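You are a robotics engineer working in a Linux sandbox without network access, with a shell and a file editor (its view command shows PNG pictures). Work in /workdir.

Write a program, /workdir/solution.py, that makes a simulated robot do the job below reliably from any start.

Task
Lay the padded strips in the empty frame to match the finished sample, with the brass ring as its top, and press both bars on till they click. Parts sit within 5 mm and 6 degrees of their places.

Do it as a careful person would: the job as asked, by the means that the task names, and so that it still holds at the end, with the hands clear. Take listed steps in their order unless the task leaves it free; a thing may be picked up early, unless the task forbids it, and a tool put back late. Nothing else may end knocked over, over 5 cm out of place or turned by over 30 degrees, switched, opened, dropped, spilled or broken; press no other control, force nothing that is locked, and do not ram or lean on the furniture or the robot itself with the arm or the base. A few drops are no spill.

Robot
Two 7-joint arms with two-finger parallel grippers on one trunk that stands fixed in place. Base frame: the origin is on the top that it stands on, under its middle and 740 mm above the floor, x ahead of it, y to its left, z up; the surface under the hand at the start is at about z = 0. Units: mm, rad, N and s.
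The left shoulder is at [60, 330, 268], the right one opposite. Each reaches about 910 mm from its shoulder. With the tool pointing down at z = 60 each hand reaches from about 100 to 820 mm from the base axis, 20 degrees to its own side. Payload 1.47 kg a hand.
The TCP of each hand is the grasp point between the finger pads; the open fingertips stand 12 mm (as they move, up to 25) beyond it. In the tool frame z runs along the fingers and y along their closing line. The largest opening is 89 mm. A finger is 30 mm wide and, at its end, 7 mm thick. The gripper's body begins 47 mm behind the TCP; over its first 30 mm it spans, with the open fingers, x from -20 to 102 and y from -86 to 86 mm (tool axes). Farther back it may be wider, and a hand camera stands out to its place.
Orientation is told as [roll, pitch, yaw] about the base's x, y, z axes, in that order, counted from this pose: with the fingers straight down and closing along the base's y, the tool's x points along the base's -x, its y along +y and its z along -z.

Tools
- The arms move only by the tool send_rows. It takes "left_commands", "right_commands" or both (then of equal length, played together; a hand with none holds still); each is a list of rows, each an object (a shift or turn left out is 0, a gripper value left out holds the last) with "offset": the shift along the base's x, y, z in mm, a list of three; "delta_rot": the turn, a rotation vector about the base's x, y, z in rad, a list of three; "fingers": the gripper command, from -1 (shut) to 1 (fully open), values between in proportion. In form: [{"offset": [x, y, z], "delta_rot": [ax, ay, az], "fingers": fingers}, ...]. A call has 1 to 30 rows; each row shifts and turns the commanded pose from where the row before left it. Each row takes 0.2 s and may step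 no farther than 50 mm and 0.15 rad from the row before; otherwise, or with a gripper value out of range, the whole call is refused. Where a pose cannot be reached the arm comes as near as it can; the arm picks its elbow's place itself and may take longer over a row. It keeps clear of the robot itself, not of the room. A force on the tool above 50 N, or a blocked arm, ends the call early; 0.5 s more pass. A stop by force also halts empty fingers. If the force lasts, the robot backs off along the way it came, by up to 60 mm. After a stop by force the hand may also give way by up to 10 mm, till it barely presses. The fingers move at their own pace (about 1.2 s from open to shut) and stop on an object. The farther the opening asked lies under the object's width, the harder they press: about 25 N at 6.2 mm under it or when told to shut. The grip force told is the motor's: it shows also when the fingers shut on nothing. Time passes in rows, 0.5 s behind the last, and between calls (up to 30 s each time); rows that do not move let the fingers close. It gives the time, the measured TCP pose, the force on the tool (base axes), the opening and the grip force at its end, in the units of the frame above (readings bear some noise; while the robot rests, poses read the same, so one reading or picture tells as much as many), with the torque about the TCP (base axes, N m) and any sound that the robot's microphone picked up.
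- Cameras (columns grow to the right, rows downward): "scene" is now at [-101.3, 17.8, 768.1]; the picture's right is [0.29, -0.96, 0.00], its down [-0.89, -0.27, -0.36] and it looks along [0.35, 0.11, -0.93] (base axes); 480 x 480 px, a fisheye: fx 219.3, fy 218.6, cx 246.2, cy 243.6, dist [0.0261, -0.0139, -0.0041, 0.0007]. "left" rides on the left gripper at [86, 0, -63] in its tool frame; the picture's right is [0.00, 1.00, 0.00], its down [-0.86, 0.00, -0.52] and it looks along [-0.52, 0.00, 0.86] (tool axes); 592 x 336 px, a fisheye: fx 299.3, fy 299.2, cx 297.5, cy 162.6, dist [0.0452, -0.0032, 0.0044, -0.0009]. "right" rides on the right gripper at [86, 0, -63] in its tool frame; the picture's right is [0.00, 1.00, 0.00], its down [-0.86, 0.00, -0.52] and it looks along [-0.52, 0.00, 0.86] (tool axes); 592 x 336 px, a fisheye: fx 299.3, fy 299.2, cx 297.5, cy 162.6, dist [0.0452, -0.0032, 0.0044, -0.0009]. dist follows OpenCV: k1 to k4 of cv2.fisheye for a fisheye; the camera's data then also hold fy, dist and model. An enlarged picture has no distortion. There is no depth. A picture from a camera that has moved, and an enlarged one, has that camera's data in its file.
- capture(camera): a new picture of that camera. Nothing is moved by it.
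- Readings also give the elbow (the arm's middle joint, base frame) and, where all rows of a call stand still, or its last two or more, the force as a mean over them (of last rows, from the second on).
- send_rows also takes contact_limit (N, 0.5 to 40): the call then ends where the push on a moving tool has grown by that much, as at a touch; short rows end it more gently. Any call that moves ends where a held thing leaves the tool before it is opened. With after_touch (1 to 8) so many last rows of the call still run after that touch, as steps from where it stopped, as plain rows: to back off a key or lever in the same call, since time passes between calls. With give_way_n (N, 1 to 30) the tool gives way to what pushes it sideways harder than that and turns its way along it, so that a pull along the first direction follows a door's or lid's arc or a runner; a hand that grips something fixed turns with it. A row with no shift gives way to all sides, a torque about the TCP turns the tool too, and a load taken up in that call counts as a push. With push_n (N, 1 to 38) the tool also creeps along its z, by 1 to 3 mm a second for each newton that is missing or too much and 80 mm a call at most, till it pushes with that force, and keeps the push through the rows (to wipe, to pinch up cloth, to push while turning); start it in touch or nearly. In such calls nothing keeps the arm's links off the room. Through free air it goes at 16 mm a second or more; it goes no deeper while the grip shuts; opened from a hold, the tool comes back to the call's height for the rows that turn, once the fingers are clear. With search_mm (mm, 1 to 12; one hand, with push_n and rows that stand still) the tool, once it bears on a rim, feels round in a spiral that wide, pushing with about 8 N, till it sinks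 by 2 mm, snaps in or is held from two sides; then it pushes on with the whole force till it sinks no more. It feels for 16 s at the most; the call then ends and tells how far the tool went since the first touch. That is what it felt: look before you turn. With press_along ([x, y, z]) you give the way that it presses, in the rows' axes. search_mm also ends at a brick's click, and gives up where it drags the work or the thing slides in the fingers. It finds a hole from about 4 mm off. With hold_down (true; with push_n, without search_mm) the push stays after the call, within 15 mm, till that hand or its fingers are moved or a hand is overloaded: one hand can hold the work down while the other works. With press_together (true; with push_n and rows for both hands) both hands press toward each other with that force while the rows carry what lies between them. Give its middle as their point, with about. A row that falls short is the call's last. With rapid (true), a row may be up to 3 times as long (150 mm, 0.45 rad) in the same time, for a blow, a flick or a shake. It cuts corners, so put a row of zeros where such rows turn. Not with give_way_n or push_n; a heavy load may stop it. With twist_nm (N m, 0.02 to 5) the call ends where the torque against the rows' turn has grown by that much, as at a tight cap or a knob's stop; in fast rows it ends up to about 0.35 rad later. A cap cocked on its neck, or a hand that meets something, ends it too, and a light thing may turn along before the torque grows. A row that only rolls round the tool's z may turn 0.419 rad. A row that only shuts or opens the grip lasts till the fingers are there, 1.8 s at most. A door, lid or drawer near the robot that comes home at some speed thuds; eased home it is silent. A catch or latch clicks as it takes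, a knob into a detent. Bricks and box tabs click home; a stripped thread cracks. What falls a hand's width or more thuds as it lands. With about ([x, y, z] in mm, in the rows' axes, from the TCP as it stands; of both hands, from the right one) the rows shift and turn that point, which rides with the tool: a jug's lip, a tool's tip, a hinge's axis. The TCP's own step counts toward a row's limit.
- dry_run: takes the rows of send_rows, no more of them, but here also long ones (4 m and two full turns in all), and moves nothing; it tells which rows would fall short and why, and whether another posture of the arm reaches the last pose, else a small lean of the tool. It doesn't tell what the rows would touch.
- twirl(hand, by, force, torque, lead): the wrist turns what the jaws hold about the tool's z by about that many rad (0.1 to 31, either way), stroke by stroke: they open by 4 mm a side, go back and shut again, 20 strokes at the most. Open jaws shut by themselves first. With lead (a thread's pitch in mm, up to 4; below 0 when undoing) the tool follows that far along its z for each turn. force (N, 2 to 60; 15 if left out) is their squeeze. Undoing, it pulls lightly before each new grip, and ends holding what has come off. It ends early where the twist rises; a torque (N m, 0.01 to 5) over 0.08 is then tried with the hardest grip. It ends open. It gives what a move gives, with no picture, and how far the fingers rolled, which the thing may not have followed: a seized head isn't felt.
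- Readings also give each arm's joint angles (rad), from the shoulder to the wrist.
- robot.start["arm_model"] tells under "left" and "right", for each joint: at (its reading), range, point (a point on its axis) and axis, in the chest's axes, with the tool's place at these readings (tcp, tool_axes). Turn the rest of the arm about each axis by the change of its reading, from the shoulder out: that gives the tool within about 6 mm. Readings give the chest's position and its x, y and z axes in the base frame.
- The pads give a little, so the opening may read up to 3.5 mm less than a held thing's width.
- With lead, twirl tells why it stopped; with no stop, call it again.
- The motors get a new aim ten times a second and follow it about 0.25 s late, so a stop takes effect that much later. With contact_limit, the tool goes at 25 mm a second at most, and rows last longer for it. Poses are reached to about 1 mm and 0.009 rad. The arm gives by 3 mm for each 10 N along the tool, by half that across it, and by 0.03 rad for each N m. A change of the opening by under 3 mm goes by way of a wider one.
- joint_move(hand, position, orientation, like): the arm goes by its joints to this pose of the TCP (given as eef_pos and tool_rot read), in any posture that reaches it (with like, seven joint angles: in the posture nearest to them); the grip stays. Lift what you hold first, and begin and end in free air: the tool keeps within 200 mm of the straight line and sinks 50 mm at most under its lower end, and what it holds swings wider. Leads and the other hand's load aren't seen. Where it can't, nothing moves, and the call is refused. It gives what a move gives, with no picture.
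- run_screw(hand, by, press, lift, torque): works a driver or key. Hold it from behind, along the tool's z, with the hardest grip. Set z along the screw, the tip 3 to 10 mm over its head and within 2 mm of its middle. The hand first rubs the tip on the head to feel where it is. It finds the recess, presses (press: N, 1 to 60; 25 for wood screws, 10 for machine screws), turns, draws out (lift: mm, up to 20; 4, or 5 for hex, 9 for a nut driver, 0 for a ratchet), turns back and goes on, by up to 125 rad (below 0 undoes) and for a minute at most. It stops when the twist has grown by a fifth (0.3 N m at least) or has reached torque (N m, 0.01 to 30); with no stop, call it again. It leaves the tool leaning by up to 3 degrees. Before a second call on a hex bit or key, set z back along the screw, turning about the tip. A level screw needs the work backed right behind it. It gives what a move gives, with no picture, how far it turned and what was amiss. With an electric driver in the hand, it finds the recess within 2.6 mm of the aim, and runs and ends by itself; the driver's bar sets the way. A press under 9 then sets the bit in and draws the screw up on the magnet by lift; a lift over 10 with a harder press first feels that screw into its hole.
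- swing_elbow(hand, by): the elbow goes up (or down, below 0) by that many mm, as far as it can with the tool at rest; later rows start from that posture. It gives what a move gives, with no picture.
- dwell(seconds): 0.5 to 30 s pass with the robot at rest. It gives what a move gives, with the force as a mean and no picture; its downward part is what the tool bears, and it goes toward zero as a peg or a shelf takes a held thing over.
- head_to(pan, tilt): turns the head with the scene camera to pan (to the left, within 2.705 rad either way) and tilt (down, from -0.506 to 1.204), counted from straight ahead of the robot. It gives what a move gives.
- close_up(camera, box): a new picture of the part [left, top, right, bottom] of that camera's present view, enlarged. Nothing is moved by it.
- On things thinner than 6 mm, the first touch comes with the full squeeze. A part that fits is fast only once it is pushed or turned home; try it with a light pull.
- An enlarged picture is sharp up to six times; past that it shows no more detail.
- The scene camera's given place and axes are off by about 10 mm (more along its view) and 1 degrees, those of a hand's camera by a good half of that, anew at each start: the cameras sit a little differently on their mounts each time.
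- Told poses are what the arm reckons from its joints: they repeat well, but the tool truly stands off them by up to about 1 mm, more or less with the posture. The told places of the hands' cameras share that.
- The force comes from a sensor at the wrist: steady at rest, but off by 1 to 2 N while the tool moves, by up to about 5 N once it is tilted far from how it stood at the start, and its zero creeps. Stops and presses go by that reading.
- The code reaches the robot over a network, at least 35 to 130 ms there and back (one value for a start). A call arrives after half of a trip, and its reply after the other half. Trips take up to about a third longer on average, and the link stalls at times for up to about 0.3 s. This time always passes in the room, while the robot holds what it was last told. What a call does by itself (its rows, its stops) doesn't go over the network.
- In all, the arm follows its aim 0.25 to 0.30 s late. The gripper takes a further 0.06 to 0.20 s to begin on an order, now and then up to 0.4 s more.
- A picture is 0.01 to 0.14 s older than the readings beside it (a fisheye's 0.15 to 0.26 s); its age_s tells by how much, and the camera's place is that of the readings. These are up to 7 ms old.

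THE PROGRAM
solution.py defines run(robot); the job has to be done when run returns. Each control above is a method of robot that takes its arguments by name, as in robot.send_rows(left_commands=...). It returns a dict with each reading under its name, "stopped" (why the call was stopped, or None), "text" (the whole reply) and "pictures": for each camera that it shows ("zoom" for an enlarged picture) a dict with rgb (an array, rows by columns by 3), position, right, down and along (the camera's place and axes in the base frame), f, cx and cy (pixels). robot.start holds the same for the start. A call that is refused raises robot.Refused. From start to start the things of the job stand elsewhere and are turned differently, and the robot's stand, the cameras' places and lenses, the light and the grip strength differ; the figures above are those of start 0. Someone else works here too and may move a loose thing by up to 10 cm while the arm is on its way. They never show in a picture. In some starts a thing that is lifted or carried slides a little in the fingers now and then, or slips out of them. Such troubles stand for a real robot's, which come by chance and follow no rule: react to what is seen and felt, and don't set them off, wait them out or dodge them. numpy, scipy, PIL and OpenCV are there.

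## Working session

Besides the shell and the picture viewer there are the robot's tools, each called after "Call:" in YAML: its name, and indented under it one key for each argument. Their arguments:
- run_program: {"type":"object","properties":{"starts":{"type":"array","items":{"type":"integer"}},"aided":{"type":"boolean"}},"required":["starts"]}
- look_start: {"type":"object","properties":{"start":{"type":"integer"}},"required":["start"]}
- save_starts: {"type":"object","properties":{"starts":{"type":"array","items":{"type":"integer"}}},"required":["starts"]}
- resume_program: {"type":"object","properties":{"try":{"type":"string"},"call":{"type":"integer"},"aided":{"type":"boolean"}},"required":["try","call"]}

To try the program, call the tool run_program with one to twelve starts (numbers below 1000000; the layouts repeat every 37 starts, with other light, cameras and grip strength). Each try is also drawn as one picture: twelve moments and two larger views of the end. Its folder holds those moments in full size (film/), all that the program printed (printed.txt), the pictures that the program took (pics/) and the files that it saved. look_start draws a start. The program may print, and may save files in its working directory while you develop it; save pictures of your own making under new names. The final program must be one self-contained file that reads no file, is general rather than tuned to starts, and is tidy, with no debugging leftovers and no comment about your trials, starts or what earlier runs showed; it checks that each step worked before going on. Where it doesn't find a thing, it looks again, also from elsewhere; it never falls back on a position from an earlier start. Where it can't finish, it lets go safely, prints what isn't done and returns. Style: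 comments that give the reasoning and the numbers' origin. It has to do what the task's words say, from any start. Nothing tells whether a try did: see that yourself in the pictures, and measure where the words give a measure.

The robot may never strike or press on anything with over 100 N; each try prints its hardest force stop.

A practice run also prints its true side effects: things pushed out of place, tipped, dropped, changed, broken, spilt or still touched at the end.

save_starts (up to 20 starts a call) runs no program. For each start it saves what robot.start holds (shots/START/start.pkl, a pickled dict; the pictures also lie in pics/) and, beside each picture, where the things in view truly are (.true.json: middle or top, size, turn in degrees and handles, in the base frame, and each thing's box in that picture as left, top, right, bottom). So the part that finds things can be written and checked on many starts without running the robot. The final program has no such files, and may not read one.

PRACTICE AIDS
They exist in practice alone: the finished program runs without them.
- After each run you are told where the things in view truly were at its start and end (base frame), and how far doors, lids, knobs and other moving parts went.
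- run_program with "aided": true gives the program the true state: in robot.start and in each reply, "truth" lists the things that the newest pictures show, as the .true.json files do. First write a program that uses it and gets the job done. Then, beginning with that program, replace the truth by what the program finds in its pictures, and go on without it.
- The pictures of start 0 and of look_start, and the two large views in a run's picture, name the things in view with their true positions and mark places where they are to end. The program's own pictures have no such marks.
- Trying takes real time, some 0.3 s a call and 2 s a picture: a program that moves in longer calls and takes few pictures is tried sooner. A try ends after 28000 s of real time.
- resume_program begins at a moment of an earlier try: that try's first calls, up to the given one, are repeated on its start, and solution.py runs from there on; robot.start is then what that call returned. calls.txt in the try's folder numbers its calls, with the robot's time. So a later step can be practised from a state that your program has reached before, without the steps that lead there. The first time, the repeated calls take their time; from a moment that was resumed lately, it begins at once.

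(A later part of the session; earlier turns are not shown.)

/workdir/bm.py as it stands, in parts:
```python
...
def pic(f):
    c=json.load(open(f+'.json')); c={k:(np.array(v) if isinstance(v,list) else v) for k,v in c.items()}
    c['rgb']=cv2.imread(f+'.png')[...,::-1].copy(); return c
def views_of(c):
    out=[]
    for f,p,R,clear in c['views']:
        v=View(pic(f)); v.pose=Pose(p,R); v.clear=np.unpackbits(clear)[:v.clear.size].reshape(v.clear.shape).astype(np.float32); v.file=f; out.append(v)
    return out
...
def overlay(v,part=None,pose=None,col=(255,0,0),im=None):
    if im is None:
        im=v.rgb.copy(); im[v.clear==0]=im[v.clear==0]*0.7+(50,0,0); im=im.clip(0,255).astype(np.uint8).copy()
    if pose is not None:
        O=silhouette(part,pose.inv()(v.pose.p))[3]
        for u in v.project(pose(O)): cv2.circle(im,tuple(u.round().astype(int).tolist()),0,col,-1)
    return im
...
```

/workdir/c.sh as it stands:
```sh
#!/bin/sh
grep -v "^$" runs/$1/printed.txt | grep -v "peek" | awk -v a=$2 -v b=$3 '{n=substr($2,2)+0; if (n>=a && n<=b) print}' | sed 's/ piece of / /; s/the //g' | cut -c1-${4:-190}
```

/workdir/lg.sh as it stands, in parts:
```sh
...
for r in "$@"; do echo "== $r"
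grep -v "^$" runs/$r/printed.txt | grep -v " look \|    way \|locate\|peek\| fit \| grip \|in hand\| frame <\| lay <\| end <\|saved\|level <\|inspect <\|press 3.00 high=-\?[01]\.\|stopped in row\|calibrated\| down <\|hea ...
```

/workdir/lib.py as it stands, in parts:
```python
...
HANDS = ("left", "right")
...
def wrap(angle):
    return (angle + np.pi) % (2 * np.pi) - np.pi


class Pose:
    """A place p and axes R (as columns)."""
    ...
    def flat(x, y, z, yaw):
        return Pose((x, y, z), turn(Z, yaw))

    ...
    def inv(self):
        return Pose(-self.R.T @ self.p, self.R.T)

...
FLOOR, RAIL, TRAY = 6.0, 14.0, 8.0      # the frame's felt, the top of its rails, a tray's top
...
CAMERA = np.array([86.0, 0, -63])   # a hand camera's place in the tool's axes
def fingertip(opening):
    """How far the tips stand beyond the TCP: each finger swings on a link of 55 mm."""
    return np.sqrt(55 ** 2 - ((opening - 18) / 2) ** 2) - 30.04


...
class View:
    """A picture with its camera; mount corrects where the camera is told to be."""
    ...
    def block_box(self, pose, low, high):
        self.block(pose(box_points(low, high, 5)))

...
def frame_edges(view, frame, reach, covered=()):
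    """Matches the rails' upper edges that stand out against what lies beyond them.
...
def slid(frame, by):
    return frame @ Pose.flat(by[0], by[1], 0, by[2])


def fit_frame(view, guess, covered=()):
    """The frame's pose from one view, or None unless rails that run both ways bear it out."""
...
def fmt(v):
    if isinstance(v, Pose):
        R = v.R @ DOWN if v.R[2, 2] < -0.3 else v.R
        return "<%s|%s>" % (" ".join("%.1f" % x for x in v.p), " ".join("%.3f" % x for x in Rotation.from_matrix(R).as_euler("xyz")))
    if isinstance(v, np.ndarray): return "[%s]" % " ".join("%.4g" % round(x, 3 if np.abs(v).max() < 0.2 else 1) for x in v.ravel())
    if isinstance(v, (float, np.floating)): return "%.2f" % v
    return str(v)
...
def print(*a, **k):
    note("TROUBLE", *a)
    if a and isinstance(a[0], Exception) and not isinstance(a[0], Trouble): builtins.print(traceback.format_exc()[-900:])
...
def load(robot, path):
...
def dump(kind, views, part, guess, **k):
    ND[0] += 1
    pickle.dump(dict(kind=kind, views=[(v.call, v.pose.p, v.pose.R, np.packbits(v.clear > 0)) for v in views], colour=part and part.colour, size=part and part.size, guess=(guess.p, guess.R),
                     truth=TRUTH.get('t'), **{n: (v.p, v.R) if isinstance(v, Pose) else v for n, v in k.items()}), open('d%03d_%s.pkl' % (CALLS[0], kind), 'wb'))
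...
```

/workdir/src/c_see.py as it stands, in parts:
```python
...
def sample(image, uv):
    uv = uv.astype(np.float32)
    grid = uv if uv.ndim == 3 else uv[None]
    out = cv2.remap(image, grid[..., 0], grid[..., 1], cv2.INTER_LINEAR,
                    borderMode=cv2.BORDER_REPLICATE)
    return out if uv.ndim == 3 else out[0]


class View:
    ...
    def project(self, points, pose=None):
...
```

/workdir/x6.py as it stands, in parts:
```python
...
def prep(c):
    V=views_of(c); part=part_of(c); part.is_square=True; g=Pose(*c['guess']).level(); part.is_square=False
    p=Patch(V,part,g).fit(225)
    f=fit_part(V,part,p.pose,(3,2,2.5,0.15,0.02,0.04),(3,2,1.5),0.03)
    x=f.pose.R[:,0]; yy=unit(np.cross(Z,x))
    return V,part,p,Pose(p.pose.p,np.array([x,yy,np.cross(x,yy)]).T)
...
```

```bash
cd /workdir; cat src/d_chart.py | sed -n 1,215p; cat sh.py
```

```text
@dataclass
class Blob:
    """A patch of one colour on a chart, taken as a rectangle."""
    pose: Pose
    length: float
    cut: bool     # it runs into ground that wasn't seen, so it may be longer
    view: View


class Chart:
    """Views laid flat at the height of the parts' tops and classed by colour."""

    CELL, HEIGHT = 2.5, 16.0

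    def __init__(self, views, low, high):
        xs, ys = (np.arange(a, b, self.CELL) for a, b in zip(low, high))
        self.points = np.stack([*np.meshgrid(xs, ys, indexing="ij"),
                                np.full((len(xs), len(ys)), self.HEIGHT)], -1)
        self.views, self.source = views, np.zeros(self.points.shape[:2], int)
        self.like, best = {}, np.full(self.source.shape, np.inf)
        # Each view has its own exposure, so they are classed first and joined afterward.
        for i, view in enumerate(views):
            uv = view.project(self.points)
            off_middle = np.linalg.norm(uv / view.clear.shape[::-1] - 0.5, axis=-1)
            take = view.shows(uv) & (off_middle < best)
            best[take], self.source[take] = off_middle[take], i
            for name, like in self.classed(sample(view.colour, uv), view.shows(uv)).items():
                self.like[name] = np.where(take, like, self.like.get(name, np.float32(0)))
        self.seen = best < np.inf

    def classed(self, colour, seen):
        # Shadows are taken out by the brightness of the wood within about 50 mm.
        wood = (classify(colour)["wood"] > 0.9) * seen.astype(np.float32)
        colour[..., 2] -= (cv2.GaussianBlur(wood * colour[..., 2], (0, 0), 20)
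                           / (cv2.GaussianBlur(wood, (0, 0), 20) + 0.02))
        like = classify(colour)
        # Pale cloth differs from felt, trays and walls only in being narrow: it is either
        # brighter than what lies on both sides of it, or it has wood on both sides.
        bare = cv2.morphologyEx(like["wood"], cv2.MORPH_OPEN, self.disc(8))
        brighter, on_wood = (cv2.morphologyEx(np.where(seen, image, 1).astype(np.float32),
                                              cv2.MORPH_TOPHAT, self.disc(20))
                             for image in (colour[..., 2], 1 - bare))
        pale = like["white"] + like.pop("cream")
        like["white"] = np.maximum(pale * (brighter > 0.1), (pale + like["tray"]) * (on_wood > 0.5))
        # Warm light on a wall can come nearer to wood than to any other colour, but not this near.
        like["table"] = np.float32(np.hypot(colour[..., 0], colour[..., 1]) < 0.075)
        return like

    def disc(self, radius):
        return cv2.getStructuringElement(cv2.MORPH_ELLIPSE, (2 * int(radius / self.CELL) + 1,) * 2)

    def within(self, pose, half, margin=0.0):
        return box_distance(pose.inv()(self.points)[..., :2], -half[:2], half[:2]) < margin

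    def at(self, image, points):
        """What an image of the chart's cells holds at these points."""
        return sample(image, (points - self.points[0, 0])[..., 1::-1] / self.CELL)

    def blobs(self, colour, allowed):
        """The patches of that colour in the allowed cells that are large enough for a part."""
        mask = ((self.like[colour] > 0.4) & allowed).astype(np.uint8)
        # Where two colours meet, their blend makes a thin line of a third; opening drops it.
        mask = cv2.morphologyEx(cv2.medianBlur(mask, 3), cv2.MORPH_OPEN, self.disc(5))
        count, label = cv2.connectedComponents(mask)
        rim = cv2.dilate((~self.seen).astype(np.uint8), self.disc(6)) > 0
        found = []
        for cells in (np.argwhere(label == i) for i in range(1, count)):
            while len(cells) * self.CELL ** 2 > 300:
                xy = self.points[tuple(cells.T)][:, :2].astype(np.float32)
                own = np.ones(len(xy), bool)
                if min(cv2.minAreaRect(xy)[1]) > 65:
                    own = self.fullest_band(xy)
                (x, y), (a, b), angle = cv2.minAreaRect(xy[own])
                pose = Pose.flat(x, y, self.HEIGHT, np.radians(angle + 90 * (b > a)))
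                view = self.views[np.bincount(self.source[tuple(cells[own].T)]).argmax()]
                # Seen at a slant, a part's end face adds to its length.
                sight = pose.inv()(view.pose.p)
                length = max(a, b) - 0.6 * HIGH * abs(sight[0] / sight[2])
                if own.sum() * self.CELL ** 2 > 300:
                    found.append(Blob(pose, length, rim[tuple(cells[own].T)].sum() > 5, view))
                cells = cells[~own]
        return found

    @staticmethod
    def fullest_band(xy):
        """Of parts that touch, the longest: the points in the fullest straight band of 40 mm."""
        bands = []
        for angle in np.arange(0, np.pi, 0.05):
            across = xy @ (np.cos(angle), np.sin(angle))
            middles = np.arange(across.min(), across.max(), 4)
            bands.append(max(np.abs(across - middles[:, None]) < 20, key=np.sum))
        return max(bands, key=np.sum)

    def find_frame(self):
        """The brown square with the brass ring outside one side; its y points to the ring."""
        brown = self.like["brown"] - 0.3 * self.seen.astype(np.float32)
        grid = np.arange(-130, 130.1, self.CELL)
        grid = np.stack([*np.meshgrid(grid, grid, indexing="ij"), np.zeros((len(grid),) * 2)], -1)
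        best = (0.35, None)
        for yaw in np.arange(0, np.pi / 2, 0.045):
            out = np.abs(np.abs(grid @ turn(Z, yaw)).max(-1) - (INNER + OUTER) / 2)
            kernel = (out < 7) / (out < 7).sum() - 0.5 * ((out > 12) & (out < 20)) / (out < 8).sum()
            match = cv2.filter2D(brown, -1, kernel, borderType=cv2.BORDER_CONSTANT)
            if match.max() > best[0]:
                best = (match.max(), Pose.flat(*self.points.reshape(-1, 3)[match.argmax(), :2], 0, yaw))
        if best[1] is None:
            return None
        turns = [best[1] @ Pose.flat(0, 0, 0, k * np.pi / 2) for k in range(4)]
        brass = [self.like["yellow"][self.within(t @ Pose(Y * RING), np.array([16, 16]))].sum()
                 for t in turns]
        return turns[np.argmax(brass)], max(brass) > 2 * sorted(brass)[-2] + 8

    def find_walls(self):
        """Whatever borders the table behind and at its sides, as three boxes."""
        top = cv2.morphologyEx(cv2.medianBlur(self.like["table"], 5), cv2.MORPH_OPEN, self.disc(18)) > 0
        # Nearer the robot a wooden floor shows beside the table, so only its far half counts.
        xy = self.points[top & (self.points[..., 0] > 480)][:, :2]
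        # Each edge is the median of the outermost points in bands of 20 mm across it.
        def edge(across, along):
            bands = (along // 20).astype(int)
            return np.array([(along[bands == b].mean(), across[bands == b].max())
                             for b in np.unique(bands)]).T
        along, far = edge(*xy.T)
        table = Pose.flat(0, 0, 0, -np.arctan(theilslopes(far, along)[0]))
        x, y = (xy @ table.R[:2, :2]).T
        far, left, right = (np.median(edge(*way)[1]) for way in ((x, y), (y, x), (-y, x)))
        return [(table, (far, -3e3, -1e3), (3e3, 3e3, 3e3)),
                (table, (-3e3, -3e3, -1e3), (3e3, -right, 3e3)),
                (table, (250, left, -1e3), (3e3, 3e3, 3e3))]


def frame_edges(view, frame, reach, covered=()):
    """Matches the rails' upper edges that stand out against what lies beyond them.

    Their lower edges are left out, as shadows blur those; so are the sides that a bar covers.
    """
    # Brown is redder than the line on which wood, felt and trays lie, and darker than wood.
    redness = view.colour[..., 0] + 0.65 * view.colour[..., 1]
    odds = np.clip((redness - 0.06) / 0.018 - 3 * (view.colour[..., 2] + 0.25), -30, 30)
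    like = ((redness < 0.33) / (1 + np.exp(-odds))).astype(np.float32)
    eye, rows = frame.inv()(view.pose.p), []
    for out in (X, -X, Y, -Y):
        along = np.cross(Z, out)
        for t in np.arange(-88, 89, 4):
            by_peg_or_ring = out[1] and (abs(abs(t) - PEG_ALONG) < 7 or abs(t) < 19)
            if by_peg_or_ring or out[1] in covered:
                continue
            if eye @ out < OUTER:
                rows.append((OUTER * out + t * along + RAIL * Z, along, -out))
            if eye @ out > INNER:
                rows.append((INNER * out + t * along + RAIL * Z, along, out))
    return Edges(view, like, frame, *np.array(rows).transpose(1, 0, 2),
                 max(2.0, reach * view.pixels_per_mm(frame.p)))


def slid(frame, by):
    return frame @ Pose.flat(by[0], by[1], 0, by[2])


def fit_frame(view, guess, covered=()):
    """The frame's pose from one view, or None unless rails that run both ways bear it out."""
    x = np.zeros(3)
    for reach in (7, 3, 1.5):
        match = frame_edges(view, slid(guess, x), reach, covered)
        if len(match.points) < 25:
            return None
        x = solve(lambda y: match.misses(slid(guess, y)), x, (4, 4, 0.04))
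    close = match.points[np.abs(match.misses(slid(guess, x))) < 1.2]
    on_sides = np.abs(close[:, 0]) > 90
    if min(on_sides.sum(), (~on_sides).sum()) < 12 or len(close) < 0.4 * len(match.tried):
        return None
    return slid(guess, x)


def fit_mount(views, guess):
    """A hand camera's true place and the frame's pose, from views of the frame from all round.

    An error in the mount turns with the hand while the frame stays, which tells the two apart.
    Gives None unless all views agree, as they won't if the frame was moved between them.
    """
    x = np.zeros(9)
    for reach in (12, 8, 5, 2.5, 1.5):
        for view in views:
            view.pose = view.told.nudged(x[:6])
        matches = [frame_edges(view, slid(guess, x[6:]), reach) for view in views]
        if min(len(m.points) for m in matches) < 15:
            return None
        x = solve(lambda y: np.concatenate([m.misses(slid(guess, y[6:]), m.view.told.nudged(y[:6]))
                                            for m in matches]),
                  x, (8, 8, 8, 0.02, 0.02, 0.02, 20, 20, 0.1), rounds=4, noise=0.3)
    frame = slid(guess, x[6:])
    agree = min(m.support(frame, m.view.told.nudged(x[:6])) for m in matches) > 0.5
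    return (x[:6], frame) if agree else None


# ---------------------------------------------------------------------------- the sample

def cabin():
    """The log cabin's 17 places as (round, x, y, length, runs along x), in laying order.

    Each round is an L of a short and a long strip; they go round the middle on alternate
    corners. The order works from the corner at (+x, -y) to the opposite one, so that each
    piece can be slid toward +x and -y against others or the rails.
    """
    inward, outward = [], []
    for k in range(4):
        side, off = SQUARE + 2 * WIDE * k, (SQUARE + WIDE) / 2 + WIDE * k
        inward = [(2 * k + 1, WIDE / 2, -off, side + WIDE, True),
                  (2 * k + 1, off, 0, side, False)] + inward
        outward += [(2 * k + 2, -off, -WIDE / 2, side + WIDE, False),
                    (2 * k + 2, 0, off, side + 2 * WIDE, True)]
    return inward + [(0, 0, 0, SQUARE, True)] + outward

import sys,glob,os
from PIL import Image, ImageDraw
run=sys.argv[1]
files=sorted(glob.glob(f'runs/{run}/pics/*.png'))
sel=[f for n in sys.argv[2:] for f in files if int(os.path.basename(f).split('_')[0])==int(n)]
ims=[Image.open(f).convert('RGB') for f in sel]
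W=max(m.size[0] for m in ims);H=max(m.size[1] for m in ims)
c=2 if len(ims)>1 else 1
s=Image.new('RGB',(c*W,((len(ims)+c-1)//c)*H))
for i,m in enumerate(ims):
    ImageDraw.Draw(m).text((3,3),os.path.basename(sel[i]),fill='red'); s.paste(m,((i%c)*W,(i//c)*H))
s.save('v/a.png')
```

```bash
cd /workdir; ls runs/035_start73/pics | head -5; sed -n 345,362p runs/035_start73/calls.txt | cut -c1-150; ls runs/035_start73/*.pkl | head -50 | tr '\n' ' '; ./c.sh 035_start73 0 290 170 | grep "frame <\|calibrated"
```

```text
000_left.json
000_left.png
000_right.json
000_right.png
000_scene.json
345 517.7 s send_rows
346 519.1 s send_rows
347 520.6 s send_rows
348 523.4 s joint_move
349 524.5 s dwell
350 524.5 s capture
351 526.6 s send_rows
352 527.7 s dwell
353 527.7 s capture
354 529.3 s send_rows
355 530.4 s dwell
356 530.5 s capture
357 532.1 s joint_move
358 533.2 s dwell
359 533.3 s capture
360 535.2 s send_rows
361 536.2 s dwell
362 536.3 s capture
runs/035_start73/d070_fit.pkl runs/035_start73/d089_fit.pkl runs/035_start73/d101_hand.pkl runs/035_start73/d114_fit.pkl runs/035_start73/d137_fit.pkl runs/035_start73/d148_hand.pkl runs/035_start73/d157_hand.pkl runs/035_start73/d178_fit.pkl runs/035_start73/d185_hand.pkl runs/035_start73/d203_fit.pkl runs/035_start73/d228_fit.pkl runs/035_start73/d231_fit.pkl runs/035_start73/d247_fit.pkl runs/035_start73/d250_fit.pkl runs/035_start73/d270_fit.pkl runs/035_start73/d278_hand.pkl runs/035_start73/d296_fit.pkl runs/035_start73/d306_hand.pkl runs/035_start73/d326_fit.pkl runs/035_start73/d343_fit.pkl runs/035_start73/d353_hand.pkl runs/035_start73/d362_hand.pkl runs/035_start73/d371_hand.pkl runs/035_start73/d387_fit.pkl runs/035_start73/d397_hand.pkl runs/035_start73/d406_hand.pkl runs/035_start73/d415_hand.pkl runs/035_start73/d431_fit.pkl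 runs/035_start73/d443_hand.pkl runs/035_start73/d452_hand.pkl runs/035_start73/d461_hand.pkl runs/035_start73/d478_fit.pkl runs/035_start73/d491_hand.pkl runs/035_start73/d494_hand.pkl runs/035_start73/d503_hand.pkl runs/035_start73/d506_hand.pkl runs/035_start73/d526_fit.pkl runs/035_start73/d542_fit.pkl runs/035_start73/d549_hand.pkl runs/035_start73/d564_fit.pkl runs/035_start73/d580_fit.pkl runs/035_start73/d587_hand.pkl runs/035_start73/d593_hand.pkl runs/035_start73/d596_hand.pkl runs/035_start73/d603_hand.pkl runs/035_start73/d606_hand.pkl runs/035_start73/d623_fit.pkl runs/035_start73/d630_fit.pkl runs/035_start73/d637_hand.pkl runs/035_start73/d640_hand.pkl   39 #30 calibrated right <351.7 230.3 0.0|0.000 0.000 -1.563> mount=[-0 2.4 4.6 -1.2 0.4 -1.3] tip=0.28
  71 #53 calibrated left <351.4 230.4 0.0|0.000 0.000 -1.570> mount=[3.5 7.4 -9.2 0.2 0.2 0.4] tip=-0.52
 144 #101 frame <369.6 255.4 0.0|0.000 0.000 -1.560>
 224 #157 frame <370.7 257.0 0.0|0.000 0.000 -1.557>
 266 #185 frame <369.0 255.5 0.0|0.000 0.000 -1.560>
 416 #278 frame <369.0 256.0 0.0|0.000 0.000 -1.564>
```

```bash
cd /workdir; cat > f1.py <<'EOF'
from bm import *
import glob
def load_dump(run,name):
    d=pickle.load(open(f'runs/{run}/{name}.pkl','rb'))
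    vs=[]
    for n,p,R,clear in d['views']:
        f=glob.glob(f'runs/{run}/pics/{n:03d}_*.png')[0][:-4]
        vs.append((f,p,R,clear))
    d['views']=vs
    return d
if __name__=='__main__':
    run=sys.argv[1]
    for name in sys.argv[2:]:
        d=load_dump(run,name); print(name,[v[0] for v in d['views']])
EOF
python3 f1.py 035_start73 d350_hand d353_hand d397_hand d506_hand d549_hand 2>&1 | tail -3;  python3 f1.py 035_start73 d353_hand d397_hand d506_hand d549_hand; ls runs/035_start73/pics | wc -l; cat mk.py | head -30
```

```text
    d=pickle.load(open(f'runs/{run}/{name}.pkl','rb'))
                  ~~~~^^^^^^^^^^^^^^^^^^^^^^^^^^^^^^^
FileNotFoundError: [Errno 2] No such file or directory: 'runs/035_start73/d350_hand.pkl'
d353_hand ['runs/035_start73/pics/067_zoom']
d397_hand ['runs/035_start73/pics/078_left']
376
# collect the benchmark cases
from off import *
import json
def cases(run):
    files=sorted(glob.glob(run+'/pics/*.json')); J=[json.load(open(f)) for f in files]
    base=sum(os.path.basename(f).startswith('000') for f in files)
    out=[]
    for f in sorted(glob.glob(run+'/d*_fit.pkl')):
        try: d=pickle.load(open(f,'rb'))
        except Exception as e: continue
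        V=[]
        for n,p,R,clear in d['views']:
            i=n-(3-base)
            if i>=len(J) or np.linalg.norm(np.array(J[i]['position'])-p)>25: V=None; break
            V.append((files[i][:-5],p,R,clear))
        if not V: continue
        g=d['guess'][0]; T=None; other=None
        for t in d['truth'] or []:
            if 'frame' in t['name']: continue
            if np.linalg.norm((np.array(t['centre'])-g)[:2])<32:
                if colour_of(t)==d['colour'] and abs(t['size'][0]-d['size'][0])<3: T=t
                elif colour_of(t)==d['colour']: other=t
        c=dict(run=run,call=int(os.path.basename(f)[1:].split('_')[0]),views=V,colour=d['colour'],size=d['size'],guess=d['guess'],T=T,other=other,all=d['truth'])
        if out and out[-1]['views'][0][0]==V[0][0]: c['guess']=out[-1]['guess']; out[-1]=c
        else: out.append(c)
    return out
C=[]
for run in sorted(glob.glob('runs/0[123]*')):
    if os.path.exists(run+'/prep.pkl'):
        c=cases(run); C+=cTraceback (most recent call last):
  File "/workdir/f1.py", line 14, in <module>
    d=load_dump(run,name); print(name,[v[0] for v in d['views']])
  File "/workdir/f1.py", line 7, in load_dump
    f=glob.glob(f'runs/{run}/pics/{n:03d}_*.png')[0][:-4]
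      ~~~~~~~~~~~~~~~~~~~~~~~~~~~~~~~~~~~~~~~~~~~^^^
IndexError: list index out of range
```

```bash
cd /workdir; cat > f1.py <<'EOF'
from bm import *
import glob
def load_dump(run,name):
    run='runs/'+run
    files=sorted(glob.glob(run+'/pics/*.json')); base=sum(os.path.basename(f).startswith('000') for f in files)
    d=pickle.load(open(f'{run}/{name}.pkl','rb'))
    d['views']=[(files[n-(3-base)][:-5],p,R,clear) for n,p,R,clear in d['views']]
    return d
def show_frame(v,frame,reach=7):
    im=overlay(v); m=frame_edges(v,frame,reach)
    im=cv2.resize(im,None,fx=1.5,fy=1.5)
    for u in v.project(frame(m.tried)): cv2.circle(im,tuple((u*1.5).round().astype(int).tolist()),1,(255,0,0),-1)
    for u in m.found: cv2.circle(im,tuple((u*1.5).round().astype(int).tolist()),1,(0,255,0),-1)
    return im
if __name__=='__main__':
    run=sys.argv[1]; ims=[]
    frame=Pose.flat(369,256.4,0,-1.57)
    for name in sys.argv[2:]:
        d=load_dump(run,name); v=views_of(d)[0]; f=fit_frame(v,frame); print(name,v.file,f and fmt(f))
        ims.append(show_frame(v,frame,3))
    cv2.imwrite('v/a.png',np.vstack([np.hstack(ims[i:i+2]) for i in range(0,len(ims),2)])[...,::-1])
EOF
python3 f1.py 035_start73 d353_hand d397_hand d506_hand d549_hand
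```

```text
d353_hand runs/035_start73/pics/397_right <368.0 257.2 0.0|0.000 0.000 -1.562>
d397_hand runs/035_start73/pics/442_right <367.6 257.3 0.0|0.000 0.000 -1.558>
d506_hand runs/035_start73/pics/555_right <367.9 258.6 0.0|0.000 0.000 -1.564>
d549_hand runs/035_start73/pics/600_left <369.2 252.7 0.0|0.000 0.000 -1.566>
```

View /workdir/v/a.png

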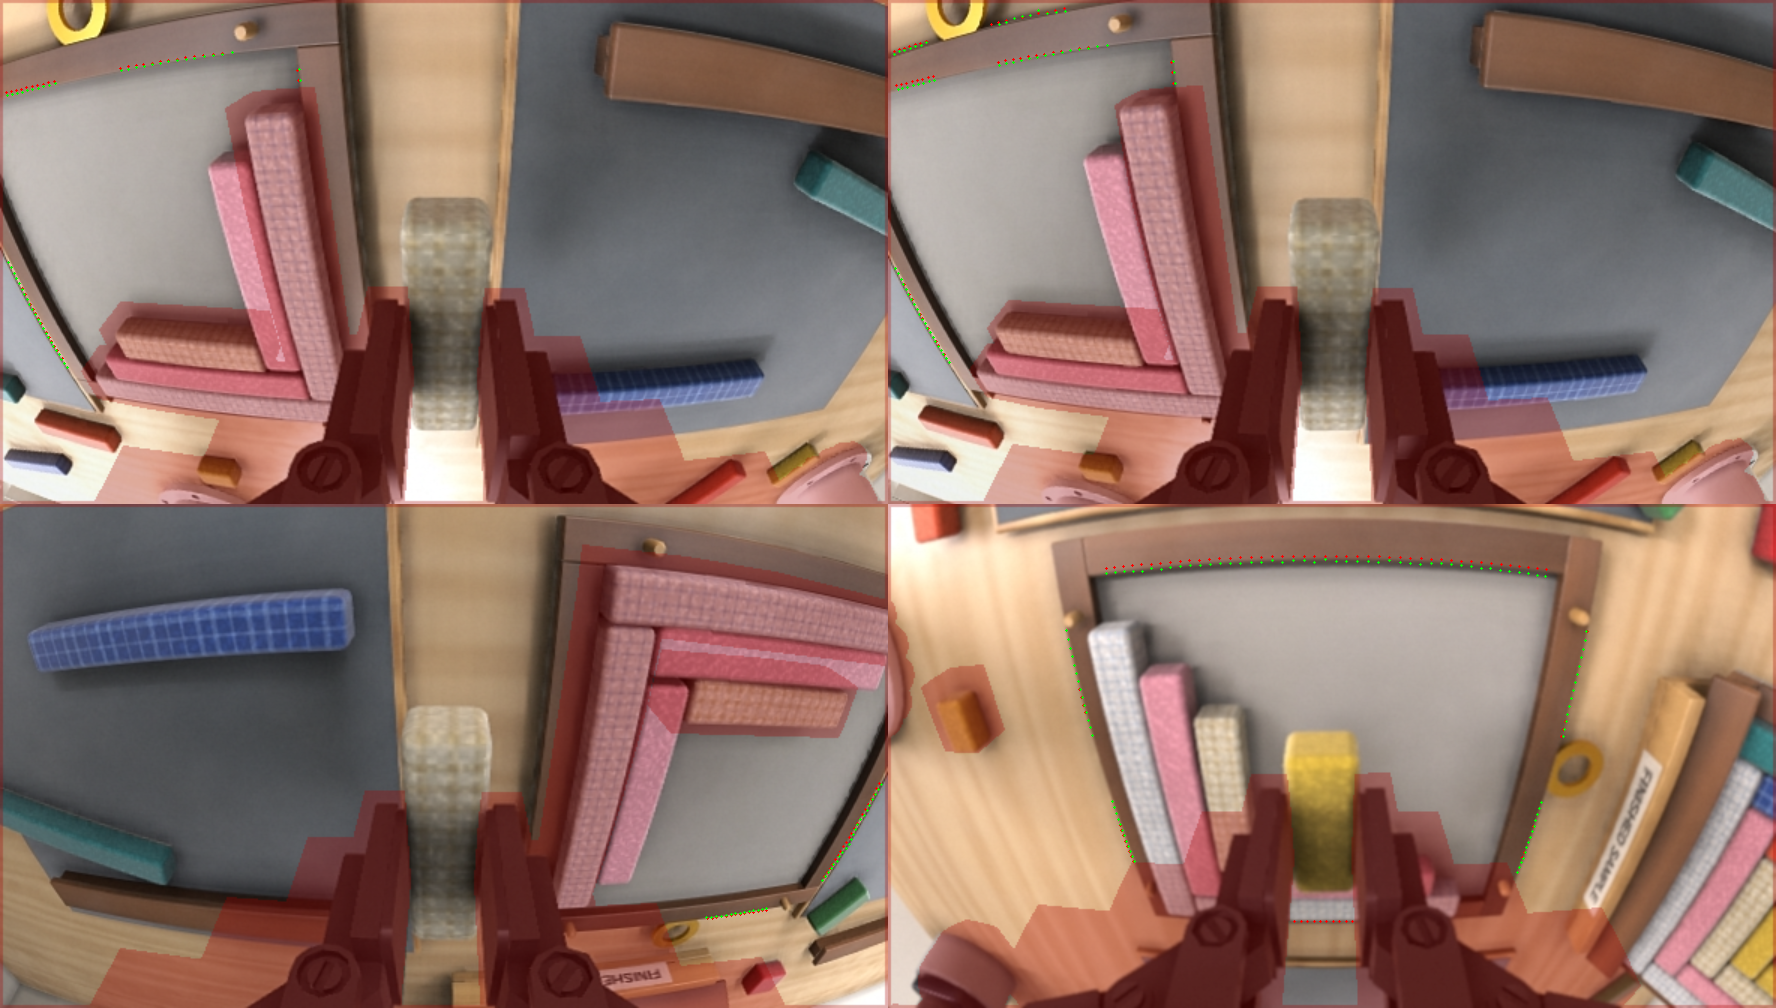

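```bash
cd /workdir; cat fake.py | head -40; cat > f2.py <<'EOF'
# collect hover views
from bm import *
import glob,re
def rich(o):
    if isinstance(o, tuple) and len(o) == 3 and isinstance(o[0], str): return Pose(o[1], o[2])
    return o
H=[]
for run in sorted(glob.glob('runs/0[23]*')):
    if not os.path.exists(run+'/prep.pkl') or int(run[5:8])<23: continue
    try: st=pickle.load(open(run+'/prep.pkl','rb'))
    except Exception as e: print(run,e); continue
    txt=open(run+'/printed.txt').read().split('\n')
    fr=[(int(l.split()[1][1:]),[float(x) for x in re.findall(r'-?[\d.]+',l.split('frame')[1])]) for l in txt if ' frame <' in l]
    if len(fr)<4: continue
    files=sorted(glob.glob(run+'/pics/*.json'))
    k=0
    for f in files:
        hand=os.path.basename(f).split('_')[1][:-5]
        if hand not in HANDS: continue
        c=json.load(open(f))
        if abs(c['position'][2]-175)>2.5: continue
        Rc=np.stack([c[k] for k in ('right','down','along')],1)
        # tool axes
        A=np.array([[0,1,0],[-0.856,0,-0.517],[-0.517,0,0.856]]).T
        R=Rotation.from_matrix(Rc@A.T).as_matrix(); tool=Pose(np.array(c['position'])-R@CAMERA,R)
        H.append(dict(run=run,file=f[:-5],hand=hand,tool=(tool.p,tool.R),mount=st['arms'][HANDS.index(hand)][0],frames=fr)); k+=1
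    print(run,len(fr),k)
pickle.dump(H,open('hover.pkl','wb'))
EOF
python3 f2.py; cat runs/035_start73/pics/397_right.json; ls runs/035_start73/pics | sed -n 100,112p
```

```text
from off import *
class Fake:
    class Refused(Exception): pass
    def __init__(s): s.start={}
def job_of(path):
    j=load(Fake(),path); lib.JOB=j; return j
def parked(j):
    for a in j.arms:
        j.readings[a.hand+'_joint angles']=PARKED.copy(); t=a.tool_at(PARKED)
        j.readings[a.hand+'_eef_pos']=t.p; j.readings[a.hand+'_tool_rot']=Rotation.from_matrix(t.R@DOWN).as_euler('xyz'); j.readings[a.hand+'_gripper_width']=34; a.aim=t
runs/023_start0 20 44
runs/023_start2 5 13
runs/023_start29 19 42
runs/023_start4 19 42
runs/024_start0 19 29
runs/024_start18 11 15
runs/024_start2 19 31
runs/024_start26 7 13
runs/024_start27 18 26
runs/024_start29 20 28
runs/028_start38 19 28
runs/028_start41 20 26
runs/028_start45 8 15
runs/028_start47 4 6
runs/028_start48 6 12
runs/028_start50 20 29
runs/028_start51 19 24
runs/028_start53 4 14
runs/028_start54 17 25
runs/028_start57 19 24
runs/028_start60 17 21
runs/030_start45 22 38
runs/030_start48 19 33
runs/030_start53 19 30
runs/030_start60 5 13
runs/035_start61 23 35
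runs/035_start68 19 28
runs/035_start73 10 62
{"position": [487.2, 106.9, 174.5], "right": [-0.0007, -1.0, 0.0018], "down": [-0.856, 0.0015, 0.5171], "along": [-0.5171, -0.0012, -0.856], "f": 299.3, "cx": 297.5, "cy": 162.6, "fy": 299.2, "dist": [0.0452, -0.0032, 0.0044, -0.0009], "model": "fisheye", "age_s": 0.236}259_left.png
263_left.json
263_left.png
266_left.json
266_left.png
279_left.json
279_left.png
284_left.json
284_left.png
287_left.json
287_left.png
304_left.json
304_left.png
```

```bash
cd /workdir; cat > f3.py <<'EOF'
from bm import *
import lib
H=pickle.load(open('hover.pkl','rb'))
def case(h):
    tool=Pose(*h['tool']); n=int(os.path.basename(h['file']).split('_')[0])*0.9
    fr=sorted(h['frames'],key=lambda f:abs(f[0]-n))[:5]
    a=np.array([f[1] for f in fr]); yaw=np.median([f[1][5] for f in h['frames'][:3]])
    a[:,5]=yaw+wrap(2*(a[:,5]-yaw))/2
    m=np.median(a,0); frame=Pose.flat(m[0],m[1],0,m[5])
    off=tool.inv()(frame.p)
    return tool,frame,off
def view(h,tool):
    v=View(pic(h['file']),h['mount']); y,tip=10,fingertip(20)
    for s, (x, thick, back) in itertools.product((1, -1), ((16, 9, -1), (16, 19, 16),(18, 30, 36), (20, 45, 52))):
        v.block_box(tool, (-x, s * (y - 0.5), -45), (x, s * (y + thick), tip - back))
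    v.block_box(tool,(-120,-14,17),(70,14,40))
    return v
def good():
    for i,h in enumerate(H):
        tool,frame,off=case(h)
        q=wrap(4*(tool.yaw-frame.yaw))/4
        if abs(off[1])<75 and -90<off[0]<60 and abs(q)<0.05: yield i,h,tool,frame,off
def one(a):
    i,h,tool,frame,off=a
    v=view(h,tool); rnd=np.random.default_rng(i)
    f=fit_frame(v,slid(frame,rnd.normal(size=3)*(1,1,0.005)))
    return None if f is None else np.append(tool.R[:,:2].T@(f.p-frame.p),wrap(f.yaw-frame.yaw)*100)
if __name__=='__main__':
    from multiprocessing import Pool
    G=list(good()); R=Pool(4).map(one,G)
    ok=np.array([r for r in R if r is not None])
    print(len(G),'fail',sum(r is None for r in R),'sd',ok.std(0).round(2),'mean',ok.mean(0).round(2),'>1.5:',(np.abs(ok[:,:2]).max(1)>1.5).sum(),'>2.5:',(np.abs(ok[:,:2]).max(1)>2.5).sum())
    if len(sys.argv)>1:
      for (i,h,tool,frame,off),r in zip(G,R):
        if r is None or np.abs(r[:2]).max()>1.8: print(i,h['file'][5:],off[:2].round(),r is not None and r.round(1))
EOF
time OMP_NUM_THREADS=1 python3 f3.py v; nproc
```

```text
509 fail 23 sd [0.59 0.4  0.46] mean [-0.19  0.13  0.01] >1.5: 24 >2.5: 2
51 023_start2/pics/178_right [-31.   0.] [-2.3 -0.   0.3]
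119 023_start4/pics/511_left [-33.   1.] [-2.2  0.2 -0.3]
123 023_start4/pics/569_right [-30.  -1.] [-0.8  1.9  0.5]
125 023_start4/pics/586_right [-31.  -3.] [-0.9  1.8  0.6]
141 024_start0/pics/100_left [-31.   1.] [-2.2  0.  -0.7]
185 024_start2/pics/093_right [-29.   0.] [-2.4 -0.3 -0.4]
191 024_start2/pics/207_right [-32.   0.] [-1.8  0.5  0.2]
208 024_start2/pics/495_right [-32.   0.] [-2.2 -0.1  0.3]
468 028_start57/pics/325_left [-31.  -1.] [-2.2 -1.2 -1.2]
482 028_start57/pics/682_left [-32.   2.] [-2.1  0.7 -0.3]
661 035_start68/pics/212_left [-31.   2.] [-2.4 -0.1  0.2]
684 035_start73/pics/118_right [-42.  -7.] [-2.7  0.6 -0.1]
688 035_start73/pics/172_left [-21.  35.] False
697 035_start73/pics/317_left [-33.  -0.] False
700 035_start73/pics/394_right [-32.   0.] False
702 035_start73/pics/403_right [-30.  -4.] False
704 035_start73/pics/412_right [-29.  -4.] False
706 035_start73/pics/439_right [-30.  -4.] False
708 035_start73/pics/449_right [-30.  -4.] False
710 035_start73/pics/458_right [-30.  -5.] False
712 035_start73/pics/487_right [-30.  -4.] False
714 035_start73/pics/496_right [-30.  -4.] False
721 035_start73/pics/549_right [-34.   5.] False
724 035_start73/pics/600_left [-32.  -0.] [-3.8  0.1 -0.4]
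725 035_start73/pics/639_left [-33.  -3.] False
726 035_start73/pics/646_left [-33.  -2.] False
728 035_start73/pics/656_left [-33.  -0.] False
731 035_start73/pics/691_left [-32.   0.] False
733 035_start73/pics/700_left [-32.  -5.] False
734 035_start73/pics/706_left [-33.  -3.] False
736 035_start73/pics/734_left [-32.  -6.] False
737 035_start73/pics/740_left [-33.  -3.] False
739 035_start73/pics/749_left [-33.  -5.] False
740 035_start73/pics/772_left [-32.  -2.] False
742 035_start73/pics/781_left [-33.  -5.] False
743 035_start73/pics/787_left [-32.  -2.] False
2
real	0m7.709s
user	0m12.864s
sys	0m1.538s
```

```bash
cd /workdir; cat > f4.py <<'EOF'
from f3 import *
from f1 import show_frame
ims=[]
for i in map(int,sys.argv[1:]):
    h=H[i]; tool,frame,off=case(h); v=view(h,tool)
    ims.append(show_frame(v,frame,7))
    pts=frame(np.array([(0,0,RAIL)]))
    # profile across the near rail
    d=tool.R[:,0]; 
    t=np.arange(116,84,-2.0)
    P=frame.p+RAIL*Z+t[:,None]*d+tool.R[:,1]*40
    c=sample(v.colour,v.project(P)); print(i,h['file']); print(' t  ',' '.join('%5.0f'%x for x in t)); print(' red',' '.join('%5.2f'%x for x in c[:,0]+0.65*c[:,1])); print(' a  ',' '.join('%5.2f'%x for x in c[:,0]));print(' b  ',' '.join('%5.2f'%x for x in c[:,1]));print(' L  ',' '.join('%5.2f'%x for x in c[:,2]))
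cv2.imwrite('v/a.png',np.vstack([np.hstack(ims[i:i+2]) for i in range(0,len(ims),2)])[...,::-1])
EOF
python3 f4.py 700 724 725 51 185 661
```

```text
700 runs/035_start73/pics/394_right
 t     116   114   112   110   108   106   104   102   100    98    96    94    92    90    88    86
 red  0.13  0.13  0.14  0.15  0.15  0.12  0.13  0.13  0.14  0.10  0.01 -0.01 -0.01 -0.00 -0.00 -0.01
 a    0.08  0.08  0.09  0.09  0.09  0.08  0.07  0.08  0.08  0.02 -0.13 -0.15 -0.14 -0.13 -0.13 -0.13
 b    0.07  0.07  0.08  0.09  0.10  0.07  0.08  0.07  0.09  0.11  0.22  0.21  0.20  0.20  0.20  0.19
 L   -0.80 -0.80 -0.71 -0.71 -0.72 -0.70 -0.69 -0.69 -0.69 -0.54 -0.53 -0.36 -0.22 -0.20 -0.20 -0.19
724 runs/035_start73/pics/600_left
 t     116   114   112   110   108   106   104   102   100    98    96    94    92    90    88    86
 red  0.02  0.02  0.02  0.10  0.14  0.15  0.14  0.14  0.14  0.14  0.14  0.05  0.01 -0.01 -0.01 -0.00
 a   -0.01 -0.01 -0.02  0.06  0.09  0.09  0.09  0.09  0.09  0.09  0.07 -0.06 -0.14 -0.15 -0.15 -0.14
 b    0.05  0.04  0.05  0.07  0.08  0.09  0.08  0.08  0.08  0.08  0.10  0.17  0.22  0.22  0.22  0.22
 L   -0.45 -0.24 -0.18 -0.43 -0.55 -0.56 -0.57 -0.56 -0.55 -0.55 -0.59 -0.79 -0.37 -0.13 -0.08 -0.03
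725 runs/035_start73/pics/639_left
 t     116   114   112   110   108   106   104   102   100    98    96    94    92    90    88    86
 red  0.01  0.02  0.10  0.16  0.15  0.13  0.13  0.12  0.13  0.13  0.05  0.01 -0.00 -0.00  0.00 -0.00
 a   -0.01 -0.01  0.06  0.09  0.08  0.07  0.06  0.06  0.07  0.07 -0.07 -0.15 -0.15 -0.15 -0.14 -0.15
 b    0.03  0.04  0.06  0.11  0.11  0.10  0.10  0.09  0.09  0.10  0.19  0.24  0.23  0.22  0.22  0.22
 L   -0.17 -0.47 -0.70 -0.63 -0.63 -0.62 -0.61 -0.60 -0.61 -0.58 -0.47 -0.32 -0.17 -0.03  0.01  0.04
51 runs/023_start2/pics/178_right
 t     116   114   112   110   108   106   104   102   100    98    96    94    92    90    88    86
 red -0.01 -0.01  0.11  0.15  0.17  0.17  0.16  0.17  0.16  0.20  0.08  0.00 -0.00 -0.01  0.00 -0.01
 a    0.00  0.01  0.09  0.13  0.15  0.14  0.13  0.13  0.14  0.15 -0.07 -0.19 -0.18 -0.20 -0.20 -0.19
 b   -0.02 -0.03  0.03  0.04  0.03  0.04  0.06  0.06  0.04  0.07  0.23  0.29  0.28  0.30  0.30  0.29
 L   -0.81 -1.02 -0.92 -0.49 -0.57 -0.60 -0.67 -0.74 -0.90 -1.48 -1.13 -0.20  0.24  0.31  0.28  0.32
185 runs/024_start2/pics/093_right
 t     116   114   112   110   108   106   104   102   100    98    96    94    92    90    88    86
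 red  0.02  0.03 -0.01  0.10  0.15  0.17  0.15  0.14  0.14  0.16  0.16  0.07 -0.01  0.00 -0.00 -0.01
 a    0.00  0.01  0.01  0.09  0.11  0.12  0.12  0.09  0.10  0.10  0.10 -0.07 -0.17 -0.16 -0.16 -0.17
 b    0.03  0.03 -0.04  0.02  0.06  0.08  0.05  0.07  0.07  0.09  0.10  0.21  0.24  0.25  0.25  0.24
 L   -0.74 -0.75 -1.00 -0.67 -0.27 -0.29 -0.32 -0.32 -0.35 -0.41 -0.46 -0.17  0.04  0.10  0.13  0.17
661 runs/035_start68/pics/212_left
 t     116   114   112   110   108   106   104   102   100    98    96    94    92    90    88    86
 red  0.00 -0.02  0.05  0.14  0.15  0.13  0.13  0.13  0.10  0.10  0.13 -0.00 -0.02 -0.02 -0.01 -0.01
 a    0.02 -0.00  0.05  0.11  0.10  0.08  0.07  0.05  0.04  0.03  0.01 -0.15 -0.15 -0.16 -0.17 -0.17
 b   -0.02 -0.03 -0.01  0.04  0.08  0.08  0.09  0.12  0.10  0.11  0.18  0.22  0.21  0.22  0.25  0.25
 L   -0.53 -0.80 -0.77 -0.60 -0.61 -0.60 -0.66 -0.70 -0.75 -0.95 -1.25 -0.51 -0.14  0.08  0.19  0.17
```

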